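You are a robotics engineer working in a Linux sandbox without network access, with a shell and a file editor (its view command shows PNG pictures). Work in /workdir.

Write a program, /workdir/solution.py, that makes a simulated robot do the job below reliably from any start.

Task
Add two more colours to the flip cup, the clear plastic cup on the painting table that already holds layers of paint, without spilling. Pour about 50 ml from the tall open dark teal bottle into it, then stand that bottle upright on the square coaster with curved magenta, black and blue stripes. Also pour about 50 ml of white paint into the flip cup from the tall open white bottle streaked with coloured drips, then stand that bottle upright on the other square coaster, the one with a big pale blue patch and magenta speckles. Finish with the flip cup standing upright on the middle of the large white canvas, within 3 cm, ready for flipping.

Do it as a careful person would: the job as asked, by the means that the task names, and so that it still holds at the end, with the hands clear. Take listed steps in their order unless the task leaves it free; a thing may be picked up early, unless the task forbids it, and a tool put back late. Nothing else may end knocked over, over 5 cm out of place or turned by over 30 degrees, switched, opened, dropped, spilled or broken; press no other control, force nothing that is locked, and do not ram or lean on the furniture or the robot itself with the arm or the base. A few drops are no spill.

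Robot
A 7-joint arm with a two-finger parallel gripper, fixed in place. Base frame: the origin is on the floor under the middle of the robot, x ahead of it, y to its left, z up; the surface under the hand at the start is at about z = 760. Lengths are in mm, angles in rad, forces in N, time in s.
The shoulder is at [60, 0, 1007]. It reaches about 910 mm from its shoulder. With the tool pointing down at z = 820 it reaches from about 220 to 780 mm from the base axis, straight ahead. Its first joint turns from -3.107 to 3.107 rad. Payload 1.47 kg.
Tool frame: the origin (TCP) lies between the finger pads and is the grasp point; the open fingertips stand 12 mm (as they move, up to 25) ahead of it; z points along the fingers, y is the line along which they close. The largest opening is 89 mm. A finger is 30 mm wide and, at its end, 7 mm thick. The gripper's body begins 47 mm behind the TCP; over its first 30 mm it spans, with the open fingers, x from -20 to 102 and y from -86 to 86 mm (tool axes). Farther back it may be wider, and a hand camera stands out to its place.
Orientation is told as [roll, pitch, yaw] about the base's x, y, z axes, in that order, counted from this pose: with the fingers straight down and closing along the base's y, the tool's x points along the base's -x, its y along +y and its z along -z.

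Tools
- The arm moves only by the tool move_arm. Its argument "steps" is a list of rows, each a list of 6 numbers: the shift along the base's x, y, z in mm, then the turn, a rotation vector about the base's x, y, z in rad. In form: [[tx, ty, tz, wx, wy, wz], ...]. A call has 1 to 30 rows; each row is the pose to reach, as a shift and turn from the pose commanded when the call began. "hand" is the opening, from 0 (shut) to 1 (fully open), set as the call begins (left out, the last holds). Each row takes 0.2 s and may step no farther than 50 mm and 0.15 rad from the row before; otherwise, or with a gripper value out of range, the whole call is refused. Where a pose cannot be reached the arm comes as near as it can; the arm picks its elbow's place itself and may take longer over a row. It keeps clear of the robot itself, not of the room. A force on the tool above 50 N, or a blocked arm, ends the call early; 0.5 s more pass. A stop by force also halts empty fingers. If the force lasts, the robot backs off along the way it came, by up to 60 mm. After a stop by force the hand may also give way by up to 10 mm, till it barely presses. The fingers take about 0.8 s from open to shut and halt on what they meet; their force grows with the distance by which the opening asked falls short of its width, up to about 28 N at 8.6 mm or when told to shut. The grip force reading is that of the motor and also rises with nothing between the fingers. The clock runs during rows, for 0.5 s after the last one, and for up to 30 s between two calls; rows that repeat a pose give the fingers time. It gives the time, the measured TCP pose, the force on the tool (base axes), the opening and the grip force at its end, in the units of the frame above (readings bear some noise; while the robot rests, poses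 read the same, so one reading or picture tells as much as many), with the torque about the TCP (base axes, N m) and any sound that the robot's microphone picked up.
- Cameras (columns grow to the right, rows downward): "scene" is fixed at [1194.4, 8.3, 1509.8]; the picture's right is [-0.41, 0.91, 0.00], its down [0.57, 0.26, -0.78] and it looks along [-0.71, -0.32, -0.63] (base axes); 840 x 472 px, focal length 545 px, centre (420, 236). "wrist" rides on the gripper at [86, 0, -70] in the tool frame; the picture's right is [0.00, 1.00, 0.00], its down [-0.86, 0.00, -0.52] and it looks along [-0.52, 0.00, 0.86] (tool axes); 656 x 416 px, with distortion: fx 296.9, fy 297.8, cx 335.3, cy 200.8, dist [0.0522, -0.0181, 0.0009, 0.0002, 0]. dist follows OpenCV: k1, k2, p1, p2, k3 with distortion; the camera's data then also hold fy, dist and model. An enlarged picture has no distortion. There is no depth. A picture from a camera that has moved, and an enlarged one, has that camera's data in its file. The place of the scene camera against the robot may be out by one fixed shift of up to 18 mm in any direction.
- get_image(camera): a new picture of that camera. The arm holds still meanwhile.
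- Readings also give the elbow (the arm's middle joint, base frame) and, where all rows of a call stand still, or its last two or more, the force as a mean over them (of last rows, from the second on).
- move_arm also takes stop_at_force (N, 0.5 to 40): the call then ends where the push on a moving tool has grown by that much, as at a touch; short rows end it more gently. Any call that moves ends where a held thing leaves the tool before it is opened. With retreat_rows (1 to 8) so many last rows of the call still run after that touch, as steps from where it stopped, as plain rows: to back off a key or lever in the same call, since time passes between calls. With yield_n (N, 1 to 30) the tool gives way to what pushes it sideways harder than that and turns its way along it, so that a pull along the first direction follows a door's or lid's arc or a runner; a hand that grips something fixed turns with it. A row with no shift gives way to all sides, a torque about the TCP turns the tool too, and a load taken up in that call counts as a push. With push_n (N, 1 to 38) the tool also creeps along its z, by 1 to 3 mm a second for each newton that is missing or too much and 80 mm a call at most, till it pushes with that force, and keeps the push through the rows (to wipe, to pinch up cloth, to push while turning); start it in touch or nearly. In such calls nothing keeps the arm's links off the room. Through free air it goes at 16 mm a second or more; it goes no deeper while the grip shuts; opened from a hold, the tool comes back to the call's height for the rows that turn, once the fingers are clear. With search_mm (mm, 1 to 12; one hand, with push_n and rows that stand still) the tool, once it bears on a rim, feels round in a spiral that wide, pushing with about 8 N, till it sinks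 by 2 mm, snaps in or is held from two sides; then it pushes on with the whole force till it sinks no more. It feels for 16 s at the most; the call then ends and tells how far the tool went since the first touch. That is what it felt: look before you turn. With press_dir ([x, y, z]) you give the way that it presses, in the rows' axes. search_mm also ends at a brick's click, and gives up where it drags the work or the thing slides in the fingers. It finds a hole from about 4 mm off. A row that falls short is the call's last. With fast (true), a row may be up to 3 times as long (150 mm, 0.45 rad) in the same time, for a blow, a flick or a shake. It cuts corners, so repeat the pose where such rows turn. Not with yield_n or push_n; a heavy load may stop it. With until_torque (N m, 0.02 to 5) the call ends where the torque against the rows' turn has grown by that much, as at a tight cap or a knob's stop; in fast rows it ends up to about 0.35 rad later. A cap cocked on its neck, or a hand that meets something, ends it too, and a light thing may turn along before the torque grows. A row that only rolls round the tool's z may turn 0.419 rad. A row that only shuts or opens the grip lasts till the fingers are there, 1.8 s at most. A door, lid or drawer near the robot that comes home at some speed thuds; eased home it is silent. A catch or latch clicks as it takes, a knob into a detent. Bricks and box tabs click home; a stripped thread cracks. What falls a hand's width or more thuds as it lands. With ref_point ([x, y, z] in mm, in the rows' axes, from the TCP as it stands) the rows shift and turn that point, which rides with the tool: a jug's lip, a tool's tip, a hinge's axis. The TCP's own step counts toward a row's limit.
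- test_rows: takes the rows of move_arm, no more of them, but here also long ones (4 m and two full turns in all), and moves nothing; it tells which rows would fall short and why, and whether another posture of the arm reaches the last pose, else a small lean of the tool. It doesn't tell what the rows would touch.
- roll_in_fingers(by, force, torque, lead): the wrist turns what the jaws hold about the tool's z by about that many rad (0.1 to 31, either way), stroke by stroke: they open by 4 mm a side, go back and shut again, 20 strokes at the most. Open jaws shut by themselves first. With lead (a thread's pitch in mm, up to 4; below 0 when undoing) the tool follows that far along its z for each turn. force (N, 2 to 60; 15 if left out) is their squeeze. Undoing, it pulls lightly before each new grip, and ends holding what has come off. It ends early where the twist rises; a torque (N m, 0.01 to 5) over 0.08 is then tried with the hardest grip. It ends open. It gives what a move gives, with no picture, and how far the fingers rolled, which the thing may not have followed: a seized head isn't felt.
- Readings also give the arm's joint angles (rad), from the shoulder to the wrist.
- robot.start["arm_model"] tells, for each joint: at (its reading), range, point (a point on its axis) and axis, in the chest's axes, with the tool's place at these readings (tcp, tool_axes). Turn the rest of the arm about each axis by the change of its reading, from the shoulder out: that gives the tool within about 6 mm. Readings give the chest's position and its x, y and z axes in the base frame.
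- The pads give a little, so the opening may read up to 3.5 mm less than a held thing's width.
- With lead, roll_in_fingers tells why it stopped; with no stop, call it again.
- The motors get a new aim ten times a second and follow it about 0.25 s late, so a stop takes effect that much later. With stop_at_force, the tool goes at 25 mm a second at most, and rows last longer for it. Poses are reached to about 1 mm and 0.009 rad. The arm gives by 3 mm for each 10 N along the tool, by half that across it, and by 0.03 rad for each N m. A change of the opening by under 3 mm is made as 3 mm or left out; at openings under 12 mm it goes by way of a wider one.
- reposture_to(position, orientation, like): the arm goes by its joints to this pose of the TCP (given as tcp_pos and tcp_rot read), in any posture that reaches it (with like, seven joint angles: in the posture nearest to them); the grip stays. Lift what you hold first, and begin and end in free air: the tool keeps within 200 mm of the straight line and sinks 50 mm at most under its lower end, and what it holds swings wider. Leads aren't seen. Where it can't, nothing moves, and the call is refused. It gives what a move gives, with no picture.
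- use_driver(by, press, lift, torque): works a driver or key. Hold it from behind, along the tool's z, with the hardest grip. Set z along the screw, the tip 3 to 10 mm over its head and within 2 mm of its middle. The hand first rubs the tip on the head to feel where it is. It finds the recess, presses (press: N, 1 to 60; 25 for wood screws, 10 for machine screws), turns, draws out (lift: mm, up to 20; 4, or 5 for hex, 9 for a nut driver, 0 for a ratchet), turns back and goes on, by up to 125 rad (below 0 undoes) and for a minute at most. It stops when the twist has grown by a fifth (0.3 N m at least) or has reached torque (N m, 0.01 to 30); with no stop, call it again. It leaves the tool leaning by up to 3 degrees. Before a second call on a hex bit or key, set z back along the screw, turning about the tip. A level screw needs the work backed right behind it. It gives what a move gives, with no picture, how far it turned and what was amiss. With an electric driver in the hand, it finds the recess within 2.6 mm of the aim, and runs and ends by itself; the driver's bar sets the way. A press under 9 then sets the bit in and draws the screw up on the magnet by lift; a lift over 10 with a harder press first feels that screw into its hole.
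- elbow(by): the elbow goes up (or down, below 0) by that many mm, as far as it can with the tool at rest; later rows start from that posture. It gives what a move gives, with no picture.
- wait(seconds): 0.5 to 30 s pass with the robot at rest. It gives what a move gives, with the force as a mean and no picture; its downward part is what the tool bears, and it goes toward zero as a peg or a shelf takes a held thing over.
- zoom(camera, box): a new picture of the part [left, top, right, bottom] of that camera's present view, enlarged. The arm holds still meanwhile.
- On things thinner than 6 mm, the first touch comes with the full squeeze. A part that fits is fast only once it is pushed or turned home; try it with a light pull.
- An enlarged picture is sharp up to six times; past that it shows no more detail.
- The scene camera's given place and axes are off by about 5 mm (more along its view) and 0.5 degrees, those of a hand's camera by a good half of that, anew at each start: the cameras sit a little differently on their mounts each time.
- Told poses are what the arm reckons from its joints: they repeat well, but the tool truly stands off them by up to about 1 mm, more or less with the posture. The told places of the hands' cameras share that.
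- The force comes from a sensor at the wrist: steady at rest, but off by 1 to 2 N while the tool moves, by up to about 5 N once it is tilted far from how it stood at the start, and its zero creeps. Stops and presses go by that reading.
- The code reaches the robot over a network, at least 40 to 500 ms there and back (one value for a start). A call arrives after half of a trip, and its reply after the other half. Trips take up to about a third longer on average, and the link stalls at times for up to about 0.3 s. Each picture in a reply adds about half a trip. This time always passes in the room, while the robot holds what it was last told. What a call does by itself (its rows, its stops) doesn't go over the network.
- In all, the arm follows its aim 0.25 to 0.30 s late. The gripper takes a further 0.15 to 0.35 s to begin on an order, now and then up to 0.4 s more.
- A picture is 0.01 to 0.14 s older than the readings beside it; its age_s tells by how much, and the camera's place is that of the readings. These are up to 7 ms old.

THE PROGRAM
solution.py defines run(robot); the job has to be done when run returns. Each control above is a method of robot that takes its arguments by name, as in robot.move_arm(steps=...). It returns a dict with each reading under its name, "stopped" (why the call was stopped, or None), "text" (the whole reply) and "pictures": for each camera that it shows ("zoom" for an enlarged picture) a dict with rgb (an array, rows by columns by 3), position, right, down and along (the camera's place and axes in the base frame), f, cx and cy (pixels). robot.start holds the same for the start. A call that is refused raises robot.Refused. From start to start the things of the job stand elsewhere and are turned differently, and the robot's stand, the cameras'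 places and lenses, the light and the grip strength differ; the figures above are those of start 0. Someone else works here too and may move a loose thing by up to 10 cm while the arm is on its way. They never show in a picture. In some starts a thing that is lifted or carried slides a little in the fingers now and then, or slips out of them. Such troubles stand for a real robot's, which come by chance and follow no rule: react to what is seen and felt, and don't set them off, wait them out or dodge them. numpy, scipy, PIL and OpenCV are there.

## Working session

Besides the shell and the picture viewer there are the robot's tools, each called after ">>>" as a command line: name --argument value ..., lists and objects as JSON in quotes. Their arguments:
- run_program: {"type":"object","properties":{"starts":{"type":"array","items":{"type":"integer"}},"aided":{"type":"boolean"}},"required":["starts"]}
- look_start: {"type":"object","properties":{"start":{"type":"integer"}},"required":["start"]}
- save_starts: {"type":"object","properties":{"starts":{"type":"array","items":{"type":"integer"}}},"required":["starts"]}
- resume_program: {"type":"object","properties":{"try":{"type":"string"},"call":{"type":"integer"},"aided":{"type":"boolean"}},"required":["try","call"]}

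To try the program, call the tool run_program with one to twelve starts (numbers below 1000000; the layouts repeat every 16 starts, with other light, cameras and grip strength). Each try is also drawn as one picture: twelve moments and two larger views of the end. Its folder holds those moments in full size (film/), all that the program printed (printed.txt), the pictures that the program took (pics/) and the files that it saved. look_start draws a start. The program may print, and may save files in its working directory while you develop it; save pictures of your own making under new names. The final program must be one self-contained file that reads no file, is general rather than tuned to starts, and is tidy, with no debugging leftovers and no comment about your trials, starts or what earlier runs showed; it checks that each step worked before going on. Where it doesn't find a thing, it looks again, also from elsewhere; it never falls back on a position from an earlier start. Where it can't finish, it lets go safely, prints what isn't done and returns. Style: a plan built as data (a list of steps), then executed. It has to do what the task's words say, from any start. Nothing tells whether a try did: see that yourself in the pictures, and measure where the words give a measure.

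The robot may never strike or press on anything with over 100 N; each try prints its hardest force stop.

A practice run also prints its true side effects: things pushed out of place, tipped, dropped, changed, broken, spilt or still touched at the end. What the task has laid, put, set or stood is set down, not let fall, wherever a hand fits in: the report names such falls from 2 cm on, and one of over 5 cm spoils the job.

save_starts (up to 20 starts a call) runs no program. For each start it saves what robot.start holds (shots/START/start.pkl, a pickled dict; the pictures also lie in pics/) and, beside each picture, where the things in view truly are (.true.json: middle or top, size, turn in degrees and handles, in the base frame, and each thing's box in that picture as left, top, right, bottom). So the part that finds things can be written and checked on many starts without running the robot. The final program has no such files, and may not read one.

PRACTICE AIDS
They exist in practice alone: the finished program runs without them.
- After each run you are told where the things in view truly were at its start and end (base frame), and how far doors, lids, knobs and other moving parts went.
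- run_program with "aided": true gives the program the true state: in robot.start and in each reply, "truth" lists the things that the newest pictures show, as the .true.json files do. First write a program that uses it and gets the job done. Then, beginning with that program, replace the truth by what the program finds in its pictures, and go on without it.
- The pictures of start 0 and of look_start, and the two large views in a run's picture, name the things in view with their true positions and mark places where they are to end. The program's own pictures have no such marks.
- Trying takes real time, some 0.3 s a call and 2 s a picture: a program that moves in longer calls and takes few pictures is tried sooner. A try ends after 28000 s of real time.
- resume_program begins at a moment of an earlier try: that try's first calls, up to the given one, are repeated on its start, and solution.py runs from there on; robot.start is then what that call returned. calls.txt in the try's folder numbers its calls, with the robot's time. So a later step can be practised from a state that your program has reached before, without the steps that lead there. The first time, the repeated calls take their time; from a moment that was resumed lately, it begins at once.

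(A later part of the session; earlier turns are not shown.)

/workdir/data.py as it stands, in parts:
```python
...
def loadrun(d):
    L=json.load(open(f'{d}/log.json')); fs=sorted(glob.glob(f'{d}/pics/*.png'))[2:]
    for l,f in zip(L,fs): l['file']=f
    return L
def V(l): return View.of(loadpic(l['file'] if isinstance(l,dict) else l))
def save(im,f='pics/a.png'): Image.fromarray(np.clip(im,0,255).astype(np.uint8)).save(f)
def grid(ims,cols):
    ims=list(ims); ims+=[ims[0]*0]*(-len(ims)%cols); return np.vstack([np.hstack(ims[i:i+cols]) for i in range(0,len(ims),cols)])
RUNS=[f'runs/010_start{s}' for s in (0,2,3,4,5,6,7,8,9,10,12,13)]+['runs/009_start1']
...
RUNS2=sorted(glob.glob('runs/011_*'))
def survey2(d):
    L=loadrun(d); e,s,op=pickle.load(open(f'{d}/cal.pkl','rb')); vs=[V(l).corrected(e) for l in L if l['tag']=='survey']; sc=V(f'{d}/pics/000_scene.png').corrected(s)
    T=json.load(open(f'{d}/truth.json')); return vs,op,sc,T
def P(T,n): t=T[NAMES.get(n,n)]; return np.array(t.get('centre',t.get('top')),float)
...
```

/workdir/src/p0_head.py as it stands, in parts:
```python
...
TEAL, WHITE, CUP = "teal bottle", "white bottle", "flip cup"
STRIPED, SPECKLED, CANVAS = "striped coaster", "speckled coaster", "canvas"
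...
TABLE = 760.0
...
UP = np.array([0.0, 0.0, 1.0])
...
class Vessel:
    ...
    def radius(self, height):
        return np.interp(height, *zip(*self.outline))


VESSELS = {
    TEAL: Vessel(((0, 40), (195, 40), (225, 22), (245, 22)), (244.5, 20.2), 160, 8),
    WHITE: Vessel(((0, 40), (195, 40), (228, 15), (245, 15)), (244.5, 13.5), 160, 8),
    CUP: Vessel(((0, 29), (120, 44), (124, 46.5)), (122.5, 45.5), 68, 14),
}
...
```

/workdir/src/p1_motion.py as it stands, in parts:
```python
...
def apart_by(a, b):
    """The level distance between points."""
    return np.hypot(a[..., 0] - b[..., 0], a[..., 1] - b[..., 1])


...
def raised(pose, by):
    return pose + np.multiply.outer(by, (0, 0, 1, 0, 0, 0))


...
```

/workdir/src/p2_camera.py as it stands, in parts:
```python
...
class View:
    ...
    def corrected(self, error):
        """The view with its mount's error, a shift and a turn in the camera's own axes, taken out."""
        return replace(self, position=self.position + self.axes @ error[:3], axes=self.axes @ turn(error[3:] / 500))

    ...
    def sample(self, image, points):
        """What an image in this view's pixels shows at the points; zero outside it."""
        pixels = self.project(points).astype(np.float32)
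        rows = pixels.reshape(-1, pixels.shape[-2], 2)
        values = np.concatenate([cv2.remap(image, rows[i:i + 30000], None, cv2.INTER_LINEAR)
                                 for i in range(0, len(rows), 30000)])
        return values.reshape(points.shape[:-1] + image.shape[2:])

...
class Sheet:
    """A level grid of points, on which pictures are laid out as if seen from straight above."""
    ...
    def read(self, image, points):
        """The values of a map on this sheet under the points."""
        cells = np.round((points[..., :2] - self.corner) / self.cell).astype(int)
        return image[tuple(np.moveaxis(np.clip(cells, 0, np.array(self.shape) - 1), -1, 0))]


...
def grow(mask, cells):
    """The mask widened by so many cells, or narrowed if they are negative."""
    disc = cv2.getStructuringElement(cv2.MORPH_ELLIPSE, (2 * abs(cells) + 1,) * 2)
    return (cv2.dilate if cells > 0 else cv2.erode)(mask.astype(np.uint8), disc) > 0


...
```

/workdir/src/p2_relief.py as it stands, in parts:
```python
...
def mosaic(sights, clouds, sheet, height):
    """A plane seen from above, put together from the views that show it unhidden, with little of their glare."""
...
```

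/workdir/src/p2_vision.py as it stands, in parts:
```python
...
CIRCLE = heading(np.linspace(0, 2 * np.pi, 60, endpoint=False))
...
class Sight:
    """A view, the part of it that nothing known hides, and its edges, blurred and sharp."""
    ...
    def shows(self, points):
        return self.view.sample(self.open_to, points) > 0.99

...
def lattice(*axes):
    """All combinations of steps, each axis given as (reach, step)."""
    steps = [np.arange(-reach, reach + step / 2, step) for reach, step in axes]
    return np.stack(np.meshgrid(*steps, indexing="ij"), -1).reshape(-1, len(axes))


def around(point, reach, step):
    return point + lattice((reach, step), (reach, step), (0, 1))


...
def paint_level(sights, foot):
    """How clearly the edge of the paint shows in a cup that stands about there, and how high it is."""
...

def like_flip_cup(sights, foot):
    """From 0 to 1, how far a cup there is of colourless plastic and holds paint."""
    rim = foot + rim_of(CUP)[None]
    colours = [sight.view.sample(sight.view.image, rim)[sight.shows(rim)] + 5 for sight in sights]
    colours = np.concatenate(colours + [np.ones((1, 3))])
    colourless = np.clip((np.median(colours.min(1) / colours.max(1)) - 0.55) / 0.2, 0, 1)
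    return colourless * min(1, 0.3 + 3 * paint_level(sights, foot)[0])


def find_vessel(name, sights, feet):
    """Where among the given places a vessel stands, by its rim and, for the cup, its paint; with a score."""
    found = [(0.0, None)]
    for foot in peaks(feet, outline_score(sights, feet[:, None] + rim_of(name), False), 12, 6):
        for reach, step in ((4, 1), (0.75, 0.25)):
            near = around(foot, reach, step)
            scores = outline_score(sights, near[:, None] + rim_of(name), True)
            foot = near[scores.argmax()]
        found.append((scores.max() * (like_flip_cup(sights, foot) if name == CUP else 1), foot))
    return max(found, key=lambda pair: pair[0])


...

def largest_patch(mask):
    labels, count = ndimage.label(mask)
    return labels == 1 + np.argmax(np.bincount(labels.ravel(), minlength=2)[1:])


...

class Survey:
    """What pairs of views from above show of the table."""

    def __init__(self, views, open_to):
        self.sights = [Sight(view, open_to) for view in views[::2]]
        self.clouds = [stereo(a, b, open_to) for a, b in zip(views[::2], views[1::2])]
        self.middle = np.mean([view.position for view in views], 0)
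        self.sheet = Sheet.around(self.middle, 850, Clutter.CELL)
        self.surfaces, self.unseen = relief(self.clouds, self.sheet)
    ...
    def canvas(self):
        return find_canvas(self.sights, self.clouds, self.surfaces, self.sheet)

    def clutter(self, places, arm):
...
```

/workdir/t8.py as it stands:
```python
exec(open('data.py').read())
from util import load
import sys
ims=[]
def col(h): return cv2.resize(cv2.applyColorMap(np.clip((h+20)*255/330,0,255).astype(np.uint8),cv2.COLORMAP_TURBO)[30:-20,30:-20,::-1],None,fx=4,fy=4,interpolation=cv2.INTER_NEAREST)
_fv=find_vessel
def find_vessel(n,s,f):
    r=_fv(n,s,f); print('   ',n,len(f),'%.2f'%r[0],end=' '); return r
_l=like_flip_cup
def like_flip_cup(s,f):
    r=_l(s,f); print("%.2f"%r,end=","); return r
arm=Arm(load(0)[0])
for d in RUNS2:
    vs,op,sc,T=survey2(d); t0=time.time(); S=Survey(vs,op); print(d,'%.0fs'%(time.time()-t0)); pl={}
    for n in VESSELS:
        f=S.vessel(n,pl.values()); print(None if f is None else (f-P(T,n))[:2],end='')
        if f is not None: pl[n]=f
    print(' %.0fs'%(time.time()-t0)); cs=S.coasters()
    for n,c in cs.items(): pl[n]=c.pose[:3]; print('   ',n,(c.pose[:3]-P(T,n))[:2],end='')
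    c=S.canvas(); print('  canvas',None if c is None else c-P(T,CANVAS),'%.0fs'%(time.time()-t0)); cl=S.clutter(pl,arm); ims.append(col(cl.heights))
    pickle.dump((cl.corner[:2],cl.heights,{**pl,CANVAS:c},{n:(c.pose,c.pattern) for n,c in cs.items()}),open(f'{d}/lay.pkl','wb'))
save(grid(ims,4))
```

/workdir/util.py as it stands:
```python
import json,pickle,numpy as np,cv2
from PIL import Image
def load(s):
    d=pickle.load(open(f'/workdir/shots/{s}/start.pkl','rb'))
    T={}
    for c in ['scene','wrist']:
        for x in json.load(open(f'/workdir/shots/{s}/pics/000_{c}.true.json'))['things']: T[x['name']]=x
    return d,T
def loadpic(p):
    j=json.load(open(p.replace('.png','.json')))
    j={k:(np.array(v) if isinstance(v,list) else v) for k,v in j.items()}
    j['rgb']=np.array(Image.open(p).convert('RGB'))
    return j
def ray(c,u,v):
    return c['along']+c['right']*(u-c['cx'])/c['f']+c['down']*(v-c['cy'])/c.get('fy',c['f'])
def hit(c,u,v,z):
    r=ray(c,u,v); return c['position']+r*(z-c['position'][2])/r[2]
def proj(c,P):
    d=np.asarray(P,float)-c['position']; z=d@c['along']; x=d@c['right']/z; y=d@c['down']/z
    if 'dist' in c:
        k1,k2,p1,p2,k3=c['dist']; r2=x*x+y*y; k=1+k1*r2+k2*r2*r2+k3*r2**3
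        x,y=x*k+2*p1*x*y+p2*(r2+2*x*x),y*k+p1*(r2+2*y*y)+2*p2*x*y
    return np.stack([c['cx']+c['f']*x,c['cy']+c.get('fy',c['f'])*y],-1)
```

View /workdir/pics/a.png

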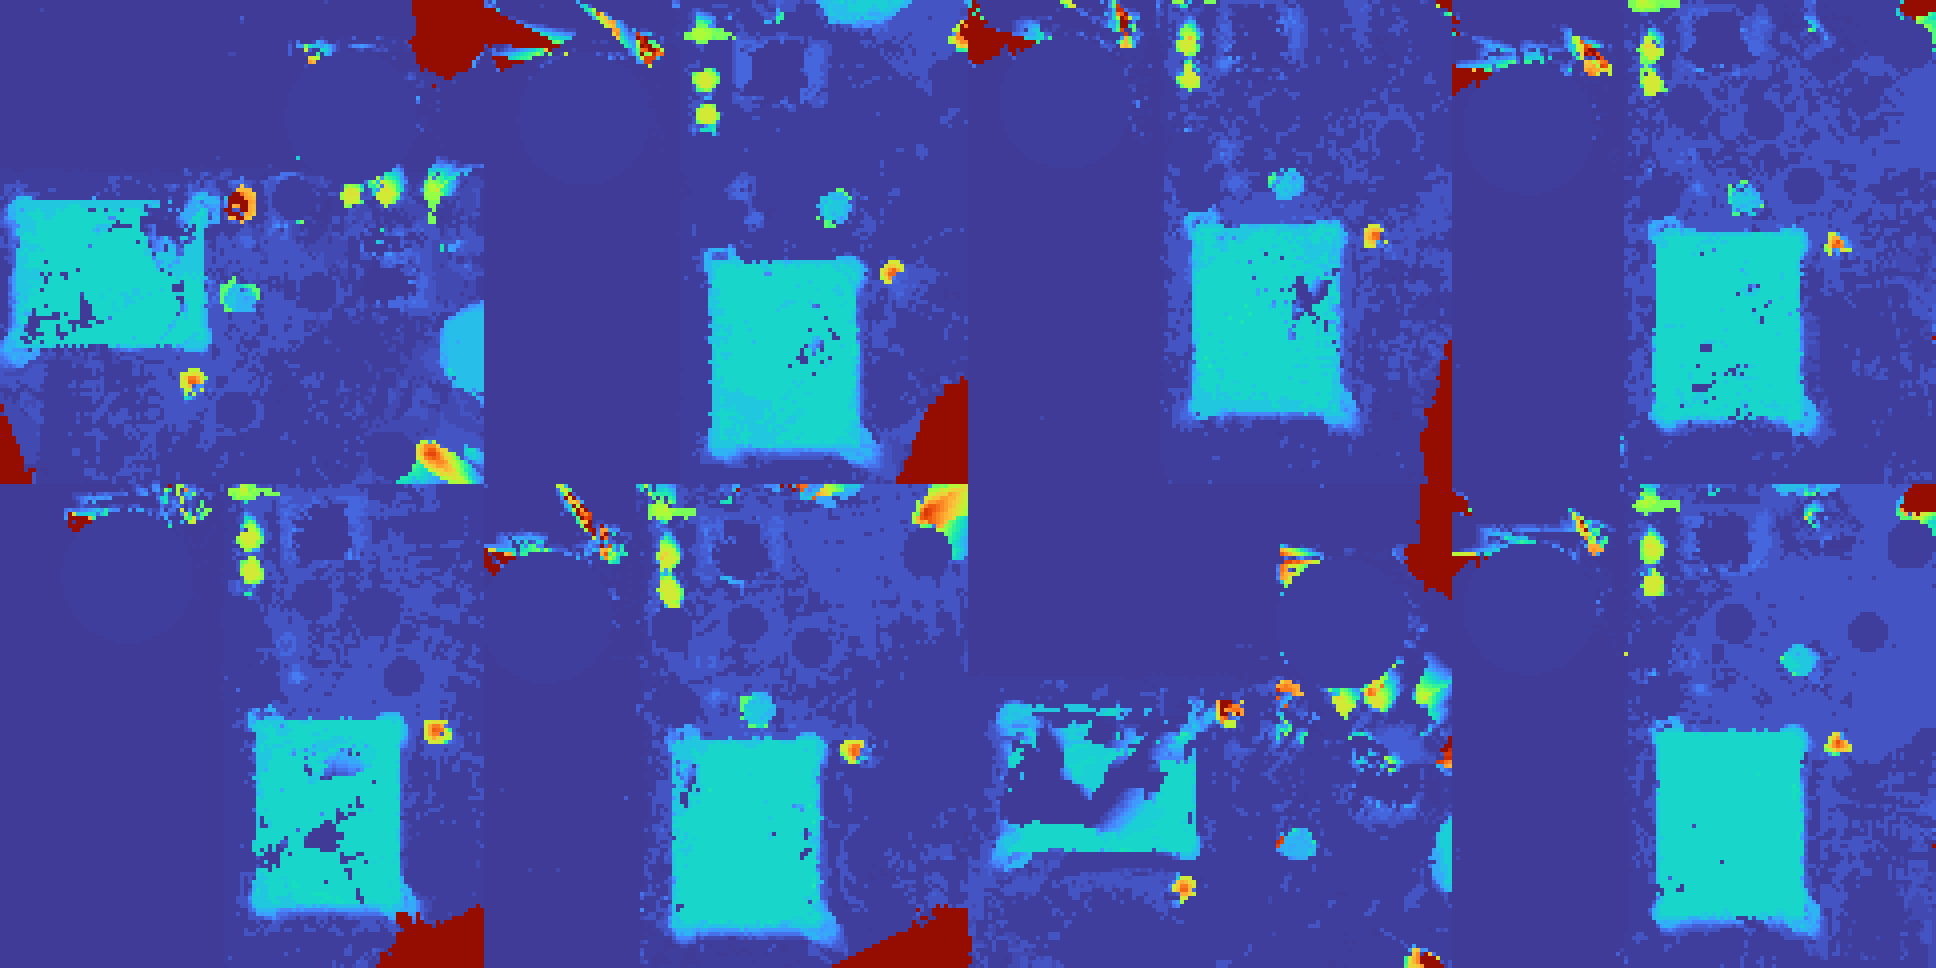

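```bash
cd /workdir; python3 - <<'E'
s=open('/workdir/src/p2_vision.py').read()
a=s.index('def like_flip_cup'); b=s.index('def find_vessel')
s=s[:a]+'''def like_flip_cup(sights, foot):
    """From 0 to 1, how far a cup there lets the light table show through its wall and holds paint."""
    wall = foot + (VESSELS[CUP].radius(108) * CIRCLE + 108 * UP)[None]
    light = [sight.view.sample(sight.view.image, wall)[sight.shows(wall), 1] / np.percentile(sight.view.image[::8, ::8], 80)
             for sight in sights]
    clear = np.clip((np.percentile(np.concatenate(light + [[0]]), 60) - 0.35) / 0.2, 0, 1)
    return clear * min(1, 0.3 + 3 * paint_level(sights, foot)[0])


'''+s[b:]
a=s.index('def largest_patch'); b=s.index('class Survey')
s=s[:a]+'''def whitest_patch(image, cell):
    """The brightest large plain part of a picture from above."""
    whiteness = image.min(2)
    plain = ndimage.minimum_filter(ndimage.median_filter(whiteness, 3), int(100 / cell))
    white = ndimage.binary_fill_holes(whiteness > 0.84 * plain.max())
    labels, _ = ndimage.label(grow(grow(white, -int(40 / cell)), int(40 / cell)))
    return labels == labels.flat[plain.argmax()]


def find_canvas(sights, clouds, sheet):
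    """The middle of the top of the large, raised, white rectangle and its corners, or None."""
    patch = whitest_patch(mosaic(sights, clouds, sheet, TABLE + 100), sheet.cell)
    points = np.concatenate([cloud.image[::4, ::4].reshape(-1, 3) for cloud in clouds])
    points = points[(points[:, 2] > TABLE + 10) & (points[:, 2] < TABLE + 150)]
    points = points[sheet.read(patch, points)]
    if len(points) < 200:
        return None
    top = np.median(points[:, 2])
    fine = Sheet.around(sheet.points(top)[patch].mean(0), 420, 4.0)
    face = whitest_patch(mosaic(sights, clouds, fine, top), fine.cell)
    box = cv2.minAreaRect(np.argwhere(face).astype(np.float32))
    if face.sum() < 0.9 * np.prod(box[1]) or not 200 < min(box[1]) * fine.cell < 700:
        return None
    return fine.at(cv2.boxPoints(box), top)


'''+s[b:]
s=s.replace('"""The middle of the top of the large, raised, white rectangle and its corners, or None."""','"""The corners of the top of the large, raised, white rectangle, or None."""')
s=s.replace('''        return find_canvas(self.sights, self.clouds, self.surfaces, self.sheet)
''','''        """The middle of the canvas, or None. Its plain face is filled in on the map of surfaces."""
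        corners = find_canvas(self.sights, self.clouds, self.sheet)
        if corners is None:
            return None
        cells = np.round((corners[:, 1::-1] - self.sheet.corner[::-1]) / self.sheet.cell).astype(np.int32)
        face = cv2.fillConvexPoly(np.zeros(self.sheet.shape, np.uint8), cells, 1) > 0
        self.surfaces[face] = corners[0, 2] - TABLE
        self.unseen[grow(face, -2)] = 0
        return corners.mean(0)
''')
open('/workdir/src/p2_vision.py','w').write(s)
E
python3 t8.py | cut -c1-220 | grep -v ^runs
```

```text
    teal bottle 252 0.78 [-0.07  0.4 ]None0.00,1.00,0.03,0.11,0.49,0.55,    flip cup 15255 0.58 [-0.57  1.45] 11s
    speckled coaster [-1.87  0.4 ]    striped coaster [-2.87 -0.85]  canvas [-1.59  1.52 -3.17] 17s
    teal bottle 531 0.85 [-0.09  0.54]    white bottle 243 0.51 [0.46 0.29]0.00,0.00,0.00,1.00,0.00,0.66,    flip cup 12681 0.58 [0.46 0.79] 11s
    speckled coaster [ 0.66 -0.01]    striped coaster [0.16 0.24]  canvas [-0.37 -0.93 -4.08] 18s
    teal bottle 495 0.82 [-0.44  1.78]    white bottle 270 0.63 [-0.24  1.28]0.00,1.00,0.00,0.00,0.49,0.60,    flip cup 11187 0.48 [-1.44  1.08] 9s
    speckled coaster [ 2.51 -1.97]    striped coaster [-1.49  2.03]  canvas [-0.48  2.82 -3.66] 14s
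    teal bottle 558 0.85 [1.05 0.33]    white bottle 351 0.60 [-0.5  -0.62]0.00,0.00,0.00,1.00,0.00,0.00,    flip cup 11466 0.57 [ 2.95 -0.22] 9s
    speckled coaster [1.25 0.58]    striped coaster [1.25 1.08]  canvas None 14s
    teal bottle 594 0.88 [-0.84  0.54]    white bottle 252 0.62 [-0.34  0.89]1.00,0.00,0.00,0.00,0.00,0.00,    flip cup 20025 0.61 [-0.59  0.29] 12s
    speckled coaster [-0.09 -0.16]    striped coaster [-0.84  0.34]  canvas [-0.77 -1.21 -1.23] 19s
    teal bottle 468 0.82 [-1.21  1.42]    white bottle 252 0.60 [-1.46  0.72]0.00,0.00,1.00,0.00,0.00,0.66,    flip cup 8586 0.55 [-1.41  0.52] 7s
    speckled coaster [ 0.84 -1.03]    striped coaster [-0.91  1.97]  canvas [-2.31 -0.25 -2.19] 11s
NoneNone0.00,1.00,0.00,0.99,0.00,0.71,    flip cup 10782 0.61 [-1.    0.97] 7s
    speckled coaster [-0.05  0.92]    striped coaster [-0.55  1.67]  canvas None 10s
    teal bottle 585 0.83 [0.57 1.34]    white bottle 288 0.64 [0.62 1.04]0.00,1.00,0.00,0.00,0.00,0.00,    flip cup 7065 0.50 [1.32 1.49] 9s
    speckled coaster [ 0.62 -0.46]    striped coaster [0.62 0.54]  canvas None 13s
```

```bash
cd /workdir; cat > /tmp/m.py <<'E'
exec(open('data.py').read())
ims=[]; _w=whitest_patch
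def whitest_patch(im,c):
    r=_w(im,c); o=im.copy(); o[r&~grow(r,-1)]=(255,0,0); ims.append(cv2.resize(o,(320,320))); return r
for d in [RUNS2[i] for i in (3,6,7)]:
    vs,op,sc,T=survey2(d); S=Survey(vs,op); print(S.canvas())
save(grid(ims,6))
E
python3 /tmp/m.py
```

```text
None
None
None
```

View /workdir/pics/a.png

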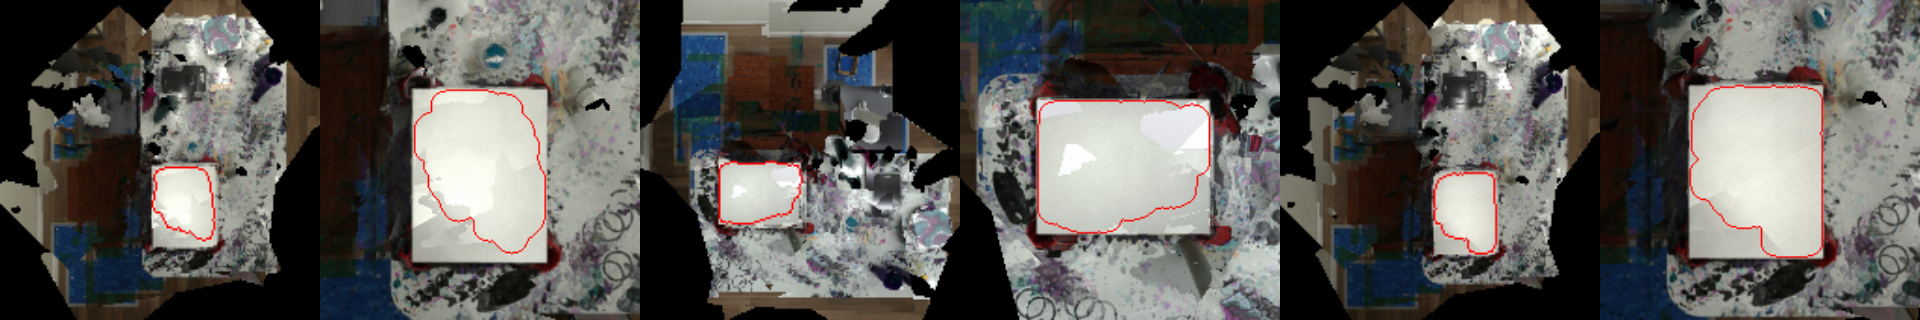

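```bash
cd /workdir; python3 - <<'E'
s=open('/workdir/src/p2_vision.py').read()
a=s.index('def whitest_patch'); b=s.index('class Survey')
s=s[:a]+'''def white_face(image, cell, raised_there):
    """The brightest large plain patch of a picture from above, with its duller parts where they are known raised."""
    whiteness = image.min(2)
    plain = ndimage.minimum_filter(ndimage.median_filter(whiteness, 3), int(100 / cell))
    white = whiteness > np.where(raised_there, 0.62, 0.86) * plain.max()
    labels, _ = ndimage.label(grow(grow(ndimage.binary_fill_holes(white), -int(30 / cell)), int(30 / cell)))
    return labels == labels.flat[plain.argmax()]


def find_canvas(sights, clouds, surfaces, sheet):
    """The corners of the top of the large, raised, white rectangle, or None."""
    patch = white_face(mosaic(sights, clouds, sheet, TABLE + 100), sheet.cell, False)
    points = np.concatenate([cloud.image[::4, ::4].reshape(-1, 3) for cloud in clouds])
    points = points[(points[:, 2] > TABLE + 10) & (points[:, 2] < TABLE + 150)]
    points = points[sheet.read(patch, points)]
    if len(points) < 200:
        return None
    top = np.median(points[:, 2])
    fine = Sheet.around(sheet.points(top)[patch].mean(0), 440, 4.0)
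    level = grow(grow(np.abs(surfaces + TABLE - top) < 14, 4), -4)
    face = white_face(mosaic(sights, clouds, fine, top), fine.cell, fine_level := sheet.read(level, fine.points(top)))
    hull = cv2.convexHull(np.argwhere(face).astype(np.float32))
    box = cv2.minAreaRect(hull)
    if cv2.contourArea(hull) < 0.92 * np.prod(box[1]) or not 200 < min(box[1]) * fine.cell < 700:
        return None
    return fine.at(cv2.boxPoints(box), top)


'''.replace("fine_level := ","")+s[b:]
s=s.replace("find_canvas(self.sights, self.clouds, self.sheet)","find_canvas(self.sights, self.clouds, self.surfaces, self.sheet)")
open('/workdir/src/p2_vision.py','w').write(s)
E
cat > /tmp/m.py <<'E'
exec(open('data.py').read())
ims=[]; _w=white_face
def white_face(im,c,k):
    r=_w(im,c,k); o=im.copy(); o[r&~grow(r,-1)]=(255,0,0)
    if c<5: ims.append(cv2.resize(o,(240,240)))
    return r
for d in RUNS2:
    vs,op,sc,T=survey2(d); S=Survey(vs,op); c=S.canvas(); print(None if c is None else c-P(T,CANVAS))
save(grid(ims,8))
E
python3 /tmp/m.py
```

```text
[ 0.7   4.88 -3.15]
[ 0.51  3.3  -4.08]
[-1.94  2.03 -3.66]
[-1.76 -0.45 -2.79]
[-2.41  0.89 -1.1 ]
[-5.04  1.85 -2.19]
[ 1.81  4.85 -2.23]
[-2.48  1.81 -0.73]
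```

View /workdir/pics/a.png

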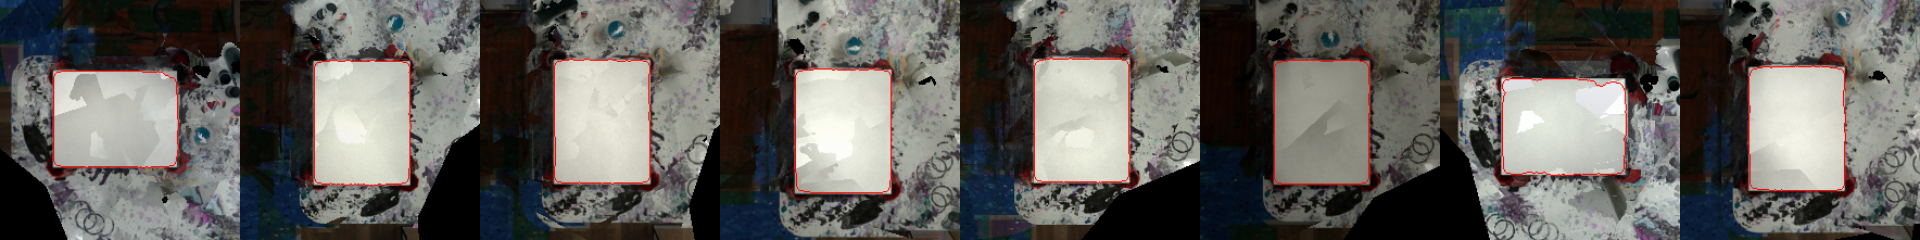

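```bash
cd /workdir; grep -i -E "weight|lift|F \[" runs/007_start0/printed.txt | head -12 | cut -c1-200; cat > /tmp/m.py <<'E'
exec(open('data.py').read())
g=lattice((40,1),(40,1),(122,1))+(0,0,122.5)
for n in (TEAL,WHITE):
    v=VESSELS[n]; ins=g[np.hypot(g[:,0],g[:,1])<v.radius(g[:,2])-1.5]; lip=np.array([v.mouth-2,0,245])
    print(n,len(ins)/1000,[(t,int(((ins-lip)@(-np.sin(t),0,np.cos(t))<0).sum()/1000)) for t in np.round(np.arange(1.3,1.81,0.05),2).tolist()])
for d in RUNS:
    L=loadrun(d); e,s,op=pickle.load(open(f'{d}/cal.pkl','rb')); o=d[-7:]
    for l in L:
        if l['tag'] in('above','before','near') and 'wrist' in l['file'] and l['name'] in l['truth']:
            n=l['name']; t=l['truth'][n]
            if t.get('tilt',0)>3: continue
            c=np.array([*t['centre'][:2],TABLE]); S=[Sight(V(l).corrected(e),op)]
            s0,f0=find_vessel(n,S,around(c+(1,-1,0),6,2)); ft=around(c,125,2.5); s1,f1=find_vessel(n,S,ft[apart_by(ft,c)>12])
            o+=f" {n[0]}{l['tag'][0]} {s0:.2f}/{s1 if apart_by(f1,c)>6 else 0:.2f} {apart_by(f0,c):.1f}|"
    print(o,flush=True)
E
python3 /tmp/m.py
```

```text
grip 24.4 None [512.1, -264.4, 829.8] F [-1.07, 1.69, 3.92] M [-0.1, 0.04, 0.01] w 61.9 22.2
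WEIGHT 2.32
grip 69.3 None [271.7, -145.5, 920.4] F [-0.15, -0.48, 0.17] M [-0.05, -0.1, 0.03] w 78.7 28.0
WEIGHT 4.47
grip 208.1 None [272.1, -285.6, 919.9] F [-0.33, 0.53, 0.07] M [-0.01, 0.01, -0.03] w 79.5 28.2
WEIGHT 4.119999999999999
teal bottle 1021.153 [(1.3, 742), (1.35, 659), (1.4, 553), (1.45, 440), (1.5, 327), (1.55, 220), (1.6, 124), (1.65, 52), (1.7, 22), (1.75, 9), (1.8, 3)]
white bottle 995.737 [(1.3, 813), (1.35, 751), (1.4, 659), (1.45, 551), (1.5, 437), (1.55, 325), (1.6, 219), (1.65, 126), (1.7, 63), (1.75, 34), (1.8, 19)]
_start0 ta 0.87/0.50 3.0| tb 0.86/0.71 5.6| tn 0.73/0.59 5.4| wa 0.67/0.70 2.5| wb 0.60/0.66 7.2| wn 0.60/0.53 7.1| fa 0.60/0.25 5.0| fb 0.71/0.22 5.7| fn 0.65/0.24 3.0|
_start2 ta 0.80/0.57 1.0| tb 0.87/0.51 1.0| tn 0.87/0.51 0.8| wa 0.63/0.54 0.0| wb 0.54/0.57 1.7| wn 0.52/0.50 2.2| fa 0.68/0.30 0.6| fb 0.77/0.25 0.2| fn 0.76/0.27 0.6|
_start3 ta 0.90/0.42 2.1| tb 0.84/0.53 3.2| tn 0.83/0.47 2.8| wa 0.66/0.57 0.5| wb 0.61/0.50 2.2| wn 0.65/0.45 2.7| fa 0.74/0.35 1.5| fb 0.74/0.27 1.7| fn 0.69/0.30 1.8|
_start4 ta 0.87/0.52 0.4| tb 0.86/0.38 1.8| tn 0.73/0.47 1.8| wa 0.69/0.49 2.1| wb 0.62/0.57 1.8| wn 0.62/0.42 1.9| fa 0.67/0.25 1.6| fb 0.62/0.22 1.3| fn 0.61/0.17 0.6|
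_start5 ta 0.83/0.56 0.6| tb 0.89/0.53 1.1| tn 0.85/0.49 0.9| wa 0.57/0.49 0.9| fa 0.64/0.40 0.5| fb 0.70/0.30 0.2| fn 0.71/0.22 1.5|
_start6 ta 0.85/0.41 1.1| tb 0.83/0.56 4.5| tn 0.81/0.43 3.6| wa 0.69/0.50 0.6| wb 0.48/0.50 3.8| wn 0.54/0.54 3.8| fa 0.54/0.31 2.1| fb 0.72/0.32 1.3| fn 0.73/0.28 0.6|
_start7 ta 0.88/0.44 0.8| tb 0.88/0.40 1.5| tn 0.79/0.51 1.5| wa 0.65/0.52 1.5| wb 0.61/0.58 2.3| wn 0.66/0.65 1.9| fa 0.71/0.37 0.6| fb 0.72/0.20 1.1| fn 0.70/0.20 1.5|
_start8 ta 0.84/0.55 1.8| tb 0.90/0.43 2.1| tn 0.89/0.47 1.8| wa 0.57/0.60 1.3| fa 0.59/0.21 2.0| fb 0.69/0.17 2.7| fn 0.71/0.19 2.1|
_start9 ta 0.85/0.64 0.8| tb 0.90/0.48 1.3| tn 0.90/0.34 1.2| wa 0.49/0.55 3.6| wb 0.52/0.56 12.0| wn 0.54/0.51 2.9| fa 0.63/0.32 2.5| fb 0.69/0.23 0.8| fn 0.75/0.15 0.5|
start10 ta 0.91/0.41 1.3| tb 0.91/0.42 2.3| tn 0.90/0.51 2.1| wa 0.65/0.58 1.5| wb 0.61/0.58 4.0| wn 0.68/0.52 3.3| fa 0.68/0.27 1.8| fb 0.77/0.23 2.0| fn 0.80/0.27 2.1|
start12 ta 0.88/0.54 0.9| tb 0.87/0.46 1.6| tn 0.87/0.45 1.2| wa 0.69/0.64 1.3| fa 0.70/0.32 1.1| fb 0.78/0.24 1.1| fn 0.78/0.22 0.9|
start13 ta 0.85/0.48 3.6| tb 0.91/0.51 4.6| tn 0.90/0.48 4.6| wa 0.63/0.57 2.6| wb 0.57/0.58 4.6| wn 0.58/0.69 4.3| fa 0.73/0.48 3.6| fb 0.72/0.17 4.1| fn 0.70/0.24 4.0|
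_start1 ta 0.89/0.46 0.2| tb 0.90/0.50 0.9| tn 0.89/0.48 0.8| wa 0.67/0.47 0.5| wb 0.62/0.59 0.4| wn 0.67/0.68 0.6| fa 0.65/0.29 1.1| fb 0.78/0.34 0.6| fn 0.78/0.23 0.4|
```

```bash
cd /workdir; ls; ls src; wc -l src/*.py; cat src/p0_head.py
```

```text
chk.py
data.py
diag.py
ikfit.py
kin.py
lev.py
mont.py
ov.py
pics
runs
shots
solution.py
src
start0
study.py
t1.py
t10.py
t2.py
t3.py
t4.py
t5.py
t6.py
t7.py
t8.py
t9.py
tr.py
util.py
vis.py
aid.py
exp1.py
exp2.py
exp3.py
exp4.py
exp5.py
p0_head.py
p1_motion.py
p2_camera.py
p2_relief.py
p2_vision.py
p3_drive.py
   23 src/aid.py
   27 src/exp1.py
   38 src/exp2.py
   83 src/exp3.py
   43 src/exp4.py
   24 src/exp5.py
   85 src/p0_head.py
  378 src/p1_motion.py
  138 src/p2_camera.py
   55 src/p2_relief.py
  326 src/p2_vision.py
   61 src/p3_drive.py
 1281 total
"""Pour two paints into the flip cup, stand the bottles on their coasters, stand the cup on the canvas.

Lengths are in mm, angles in rad, forces in N, volumes in ml, all in the robot's base frame.
"""
import itertools
from dataclasses import dataclass, field, replace

import cv2
import numpy as np
from scipy import ndimage, optimize
from scipy.spatial.transform import Rotation, Slerp

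TEAL, WHITE, CUP = "teal bottle", "white bottle", "flip cup"
STRIPED, SPECKLED, CANVAS = "striped coaster", "speckled coaster", "canvas"


@dataclass(frozen=True)
class Step:
    action: str
    thing: str = ""
    goal: str = ""
    amount: float = 0.0

    def __str__(self):
        words = (self.action, self.amount and f"{self.amount:.0f} ml from", self.thing, self.goal and f"-> {self.goal}")
        return " ".join(word for word in words if word)


PLAN = [
    Step("survey"),
    Step("pick", TEAL),
    Step("pour", TEAL, CUP, 50),
    Step("stand", TEAL, STRIPED),
    Step("pick", WHITE),
    Step("pour", WHITE, CUP, 50),
    Step("stand", WHITE, SPECKLED),
    Step("pick", CUP),
    Step("stand", CUP, CANVAS),
    Step("inspect"),
]

TABLE = 760.0
SAFE_HEIGHT, HUB_HEIGHT = TABLE + 310, TABLE + 450
COASTER_SIDE, COASTER_TOP = 100.0, TABLE + 7
UP = np.array([0.0, 0.0, 1.0])
TOOL_DOWN = np.diag([-1.0, 1.0, -1.0])
CAMERA_ON_TOOL = np.array([86.0, 0.0, -70.0])


class Trouble(Exception):
    """A step did not work."""


@dataclass(frozen=True)
class Vessel:
    """A round thing: its outline and its rim as (height, radius), and where and how steeply it is gripped."""
    outline: tuple
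    rim: tuple
    grip_height: float
    grip_short: float
    grip_pitch: float = 0.47

    @property
    def height(self):
        return self.outline[-1][0]

    @property
    def mouth(self):
        return self.outline[-1][1]

    def radius(self, height):
        return np.interp(height, *zip(*self.outline))


VESSELS = {
    TEAL: Vessel(((0, 40), (195, 40), (225, 22), (245, 22)), (244.5, 20.2), 160, 8),
    WHITE: Vessel(((0, 40), (195, 40), (228, 15), (245, 15)), (244.5, 13.5), 160, 8),
    CUP: Vessel(((0, 29), (120, 44), (124, 46.5)), (122.5, 45.5), 68, 14),
}


def cup_volume(level):
    """How much paint fills the cup to a level."""
    low, high = VESSELS[CUP].radius(0), VESSELS[CUP].radius(level)
    return np.pi / 3000 * level * (low ** 2 + low * high + high ** 2)
```

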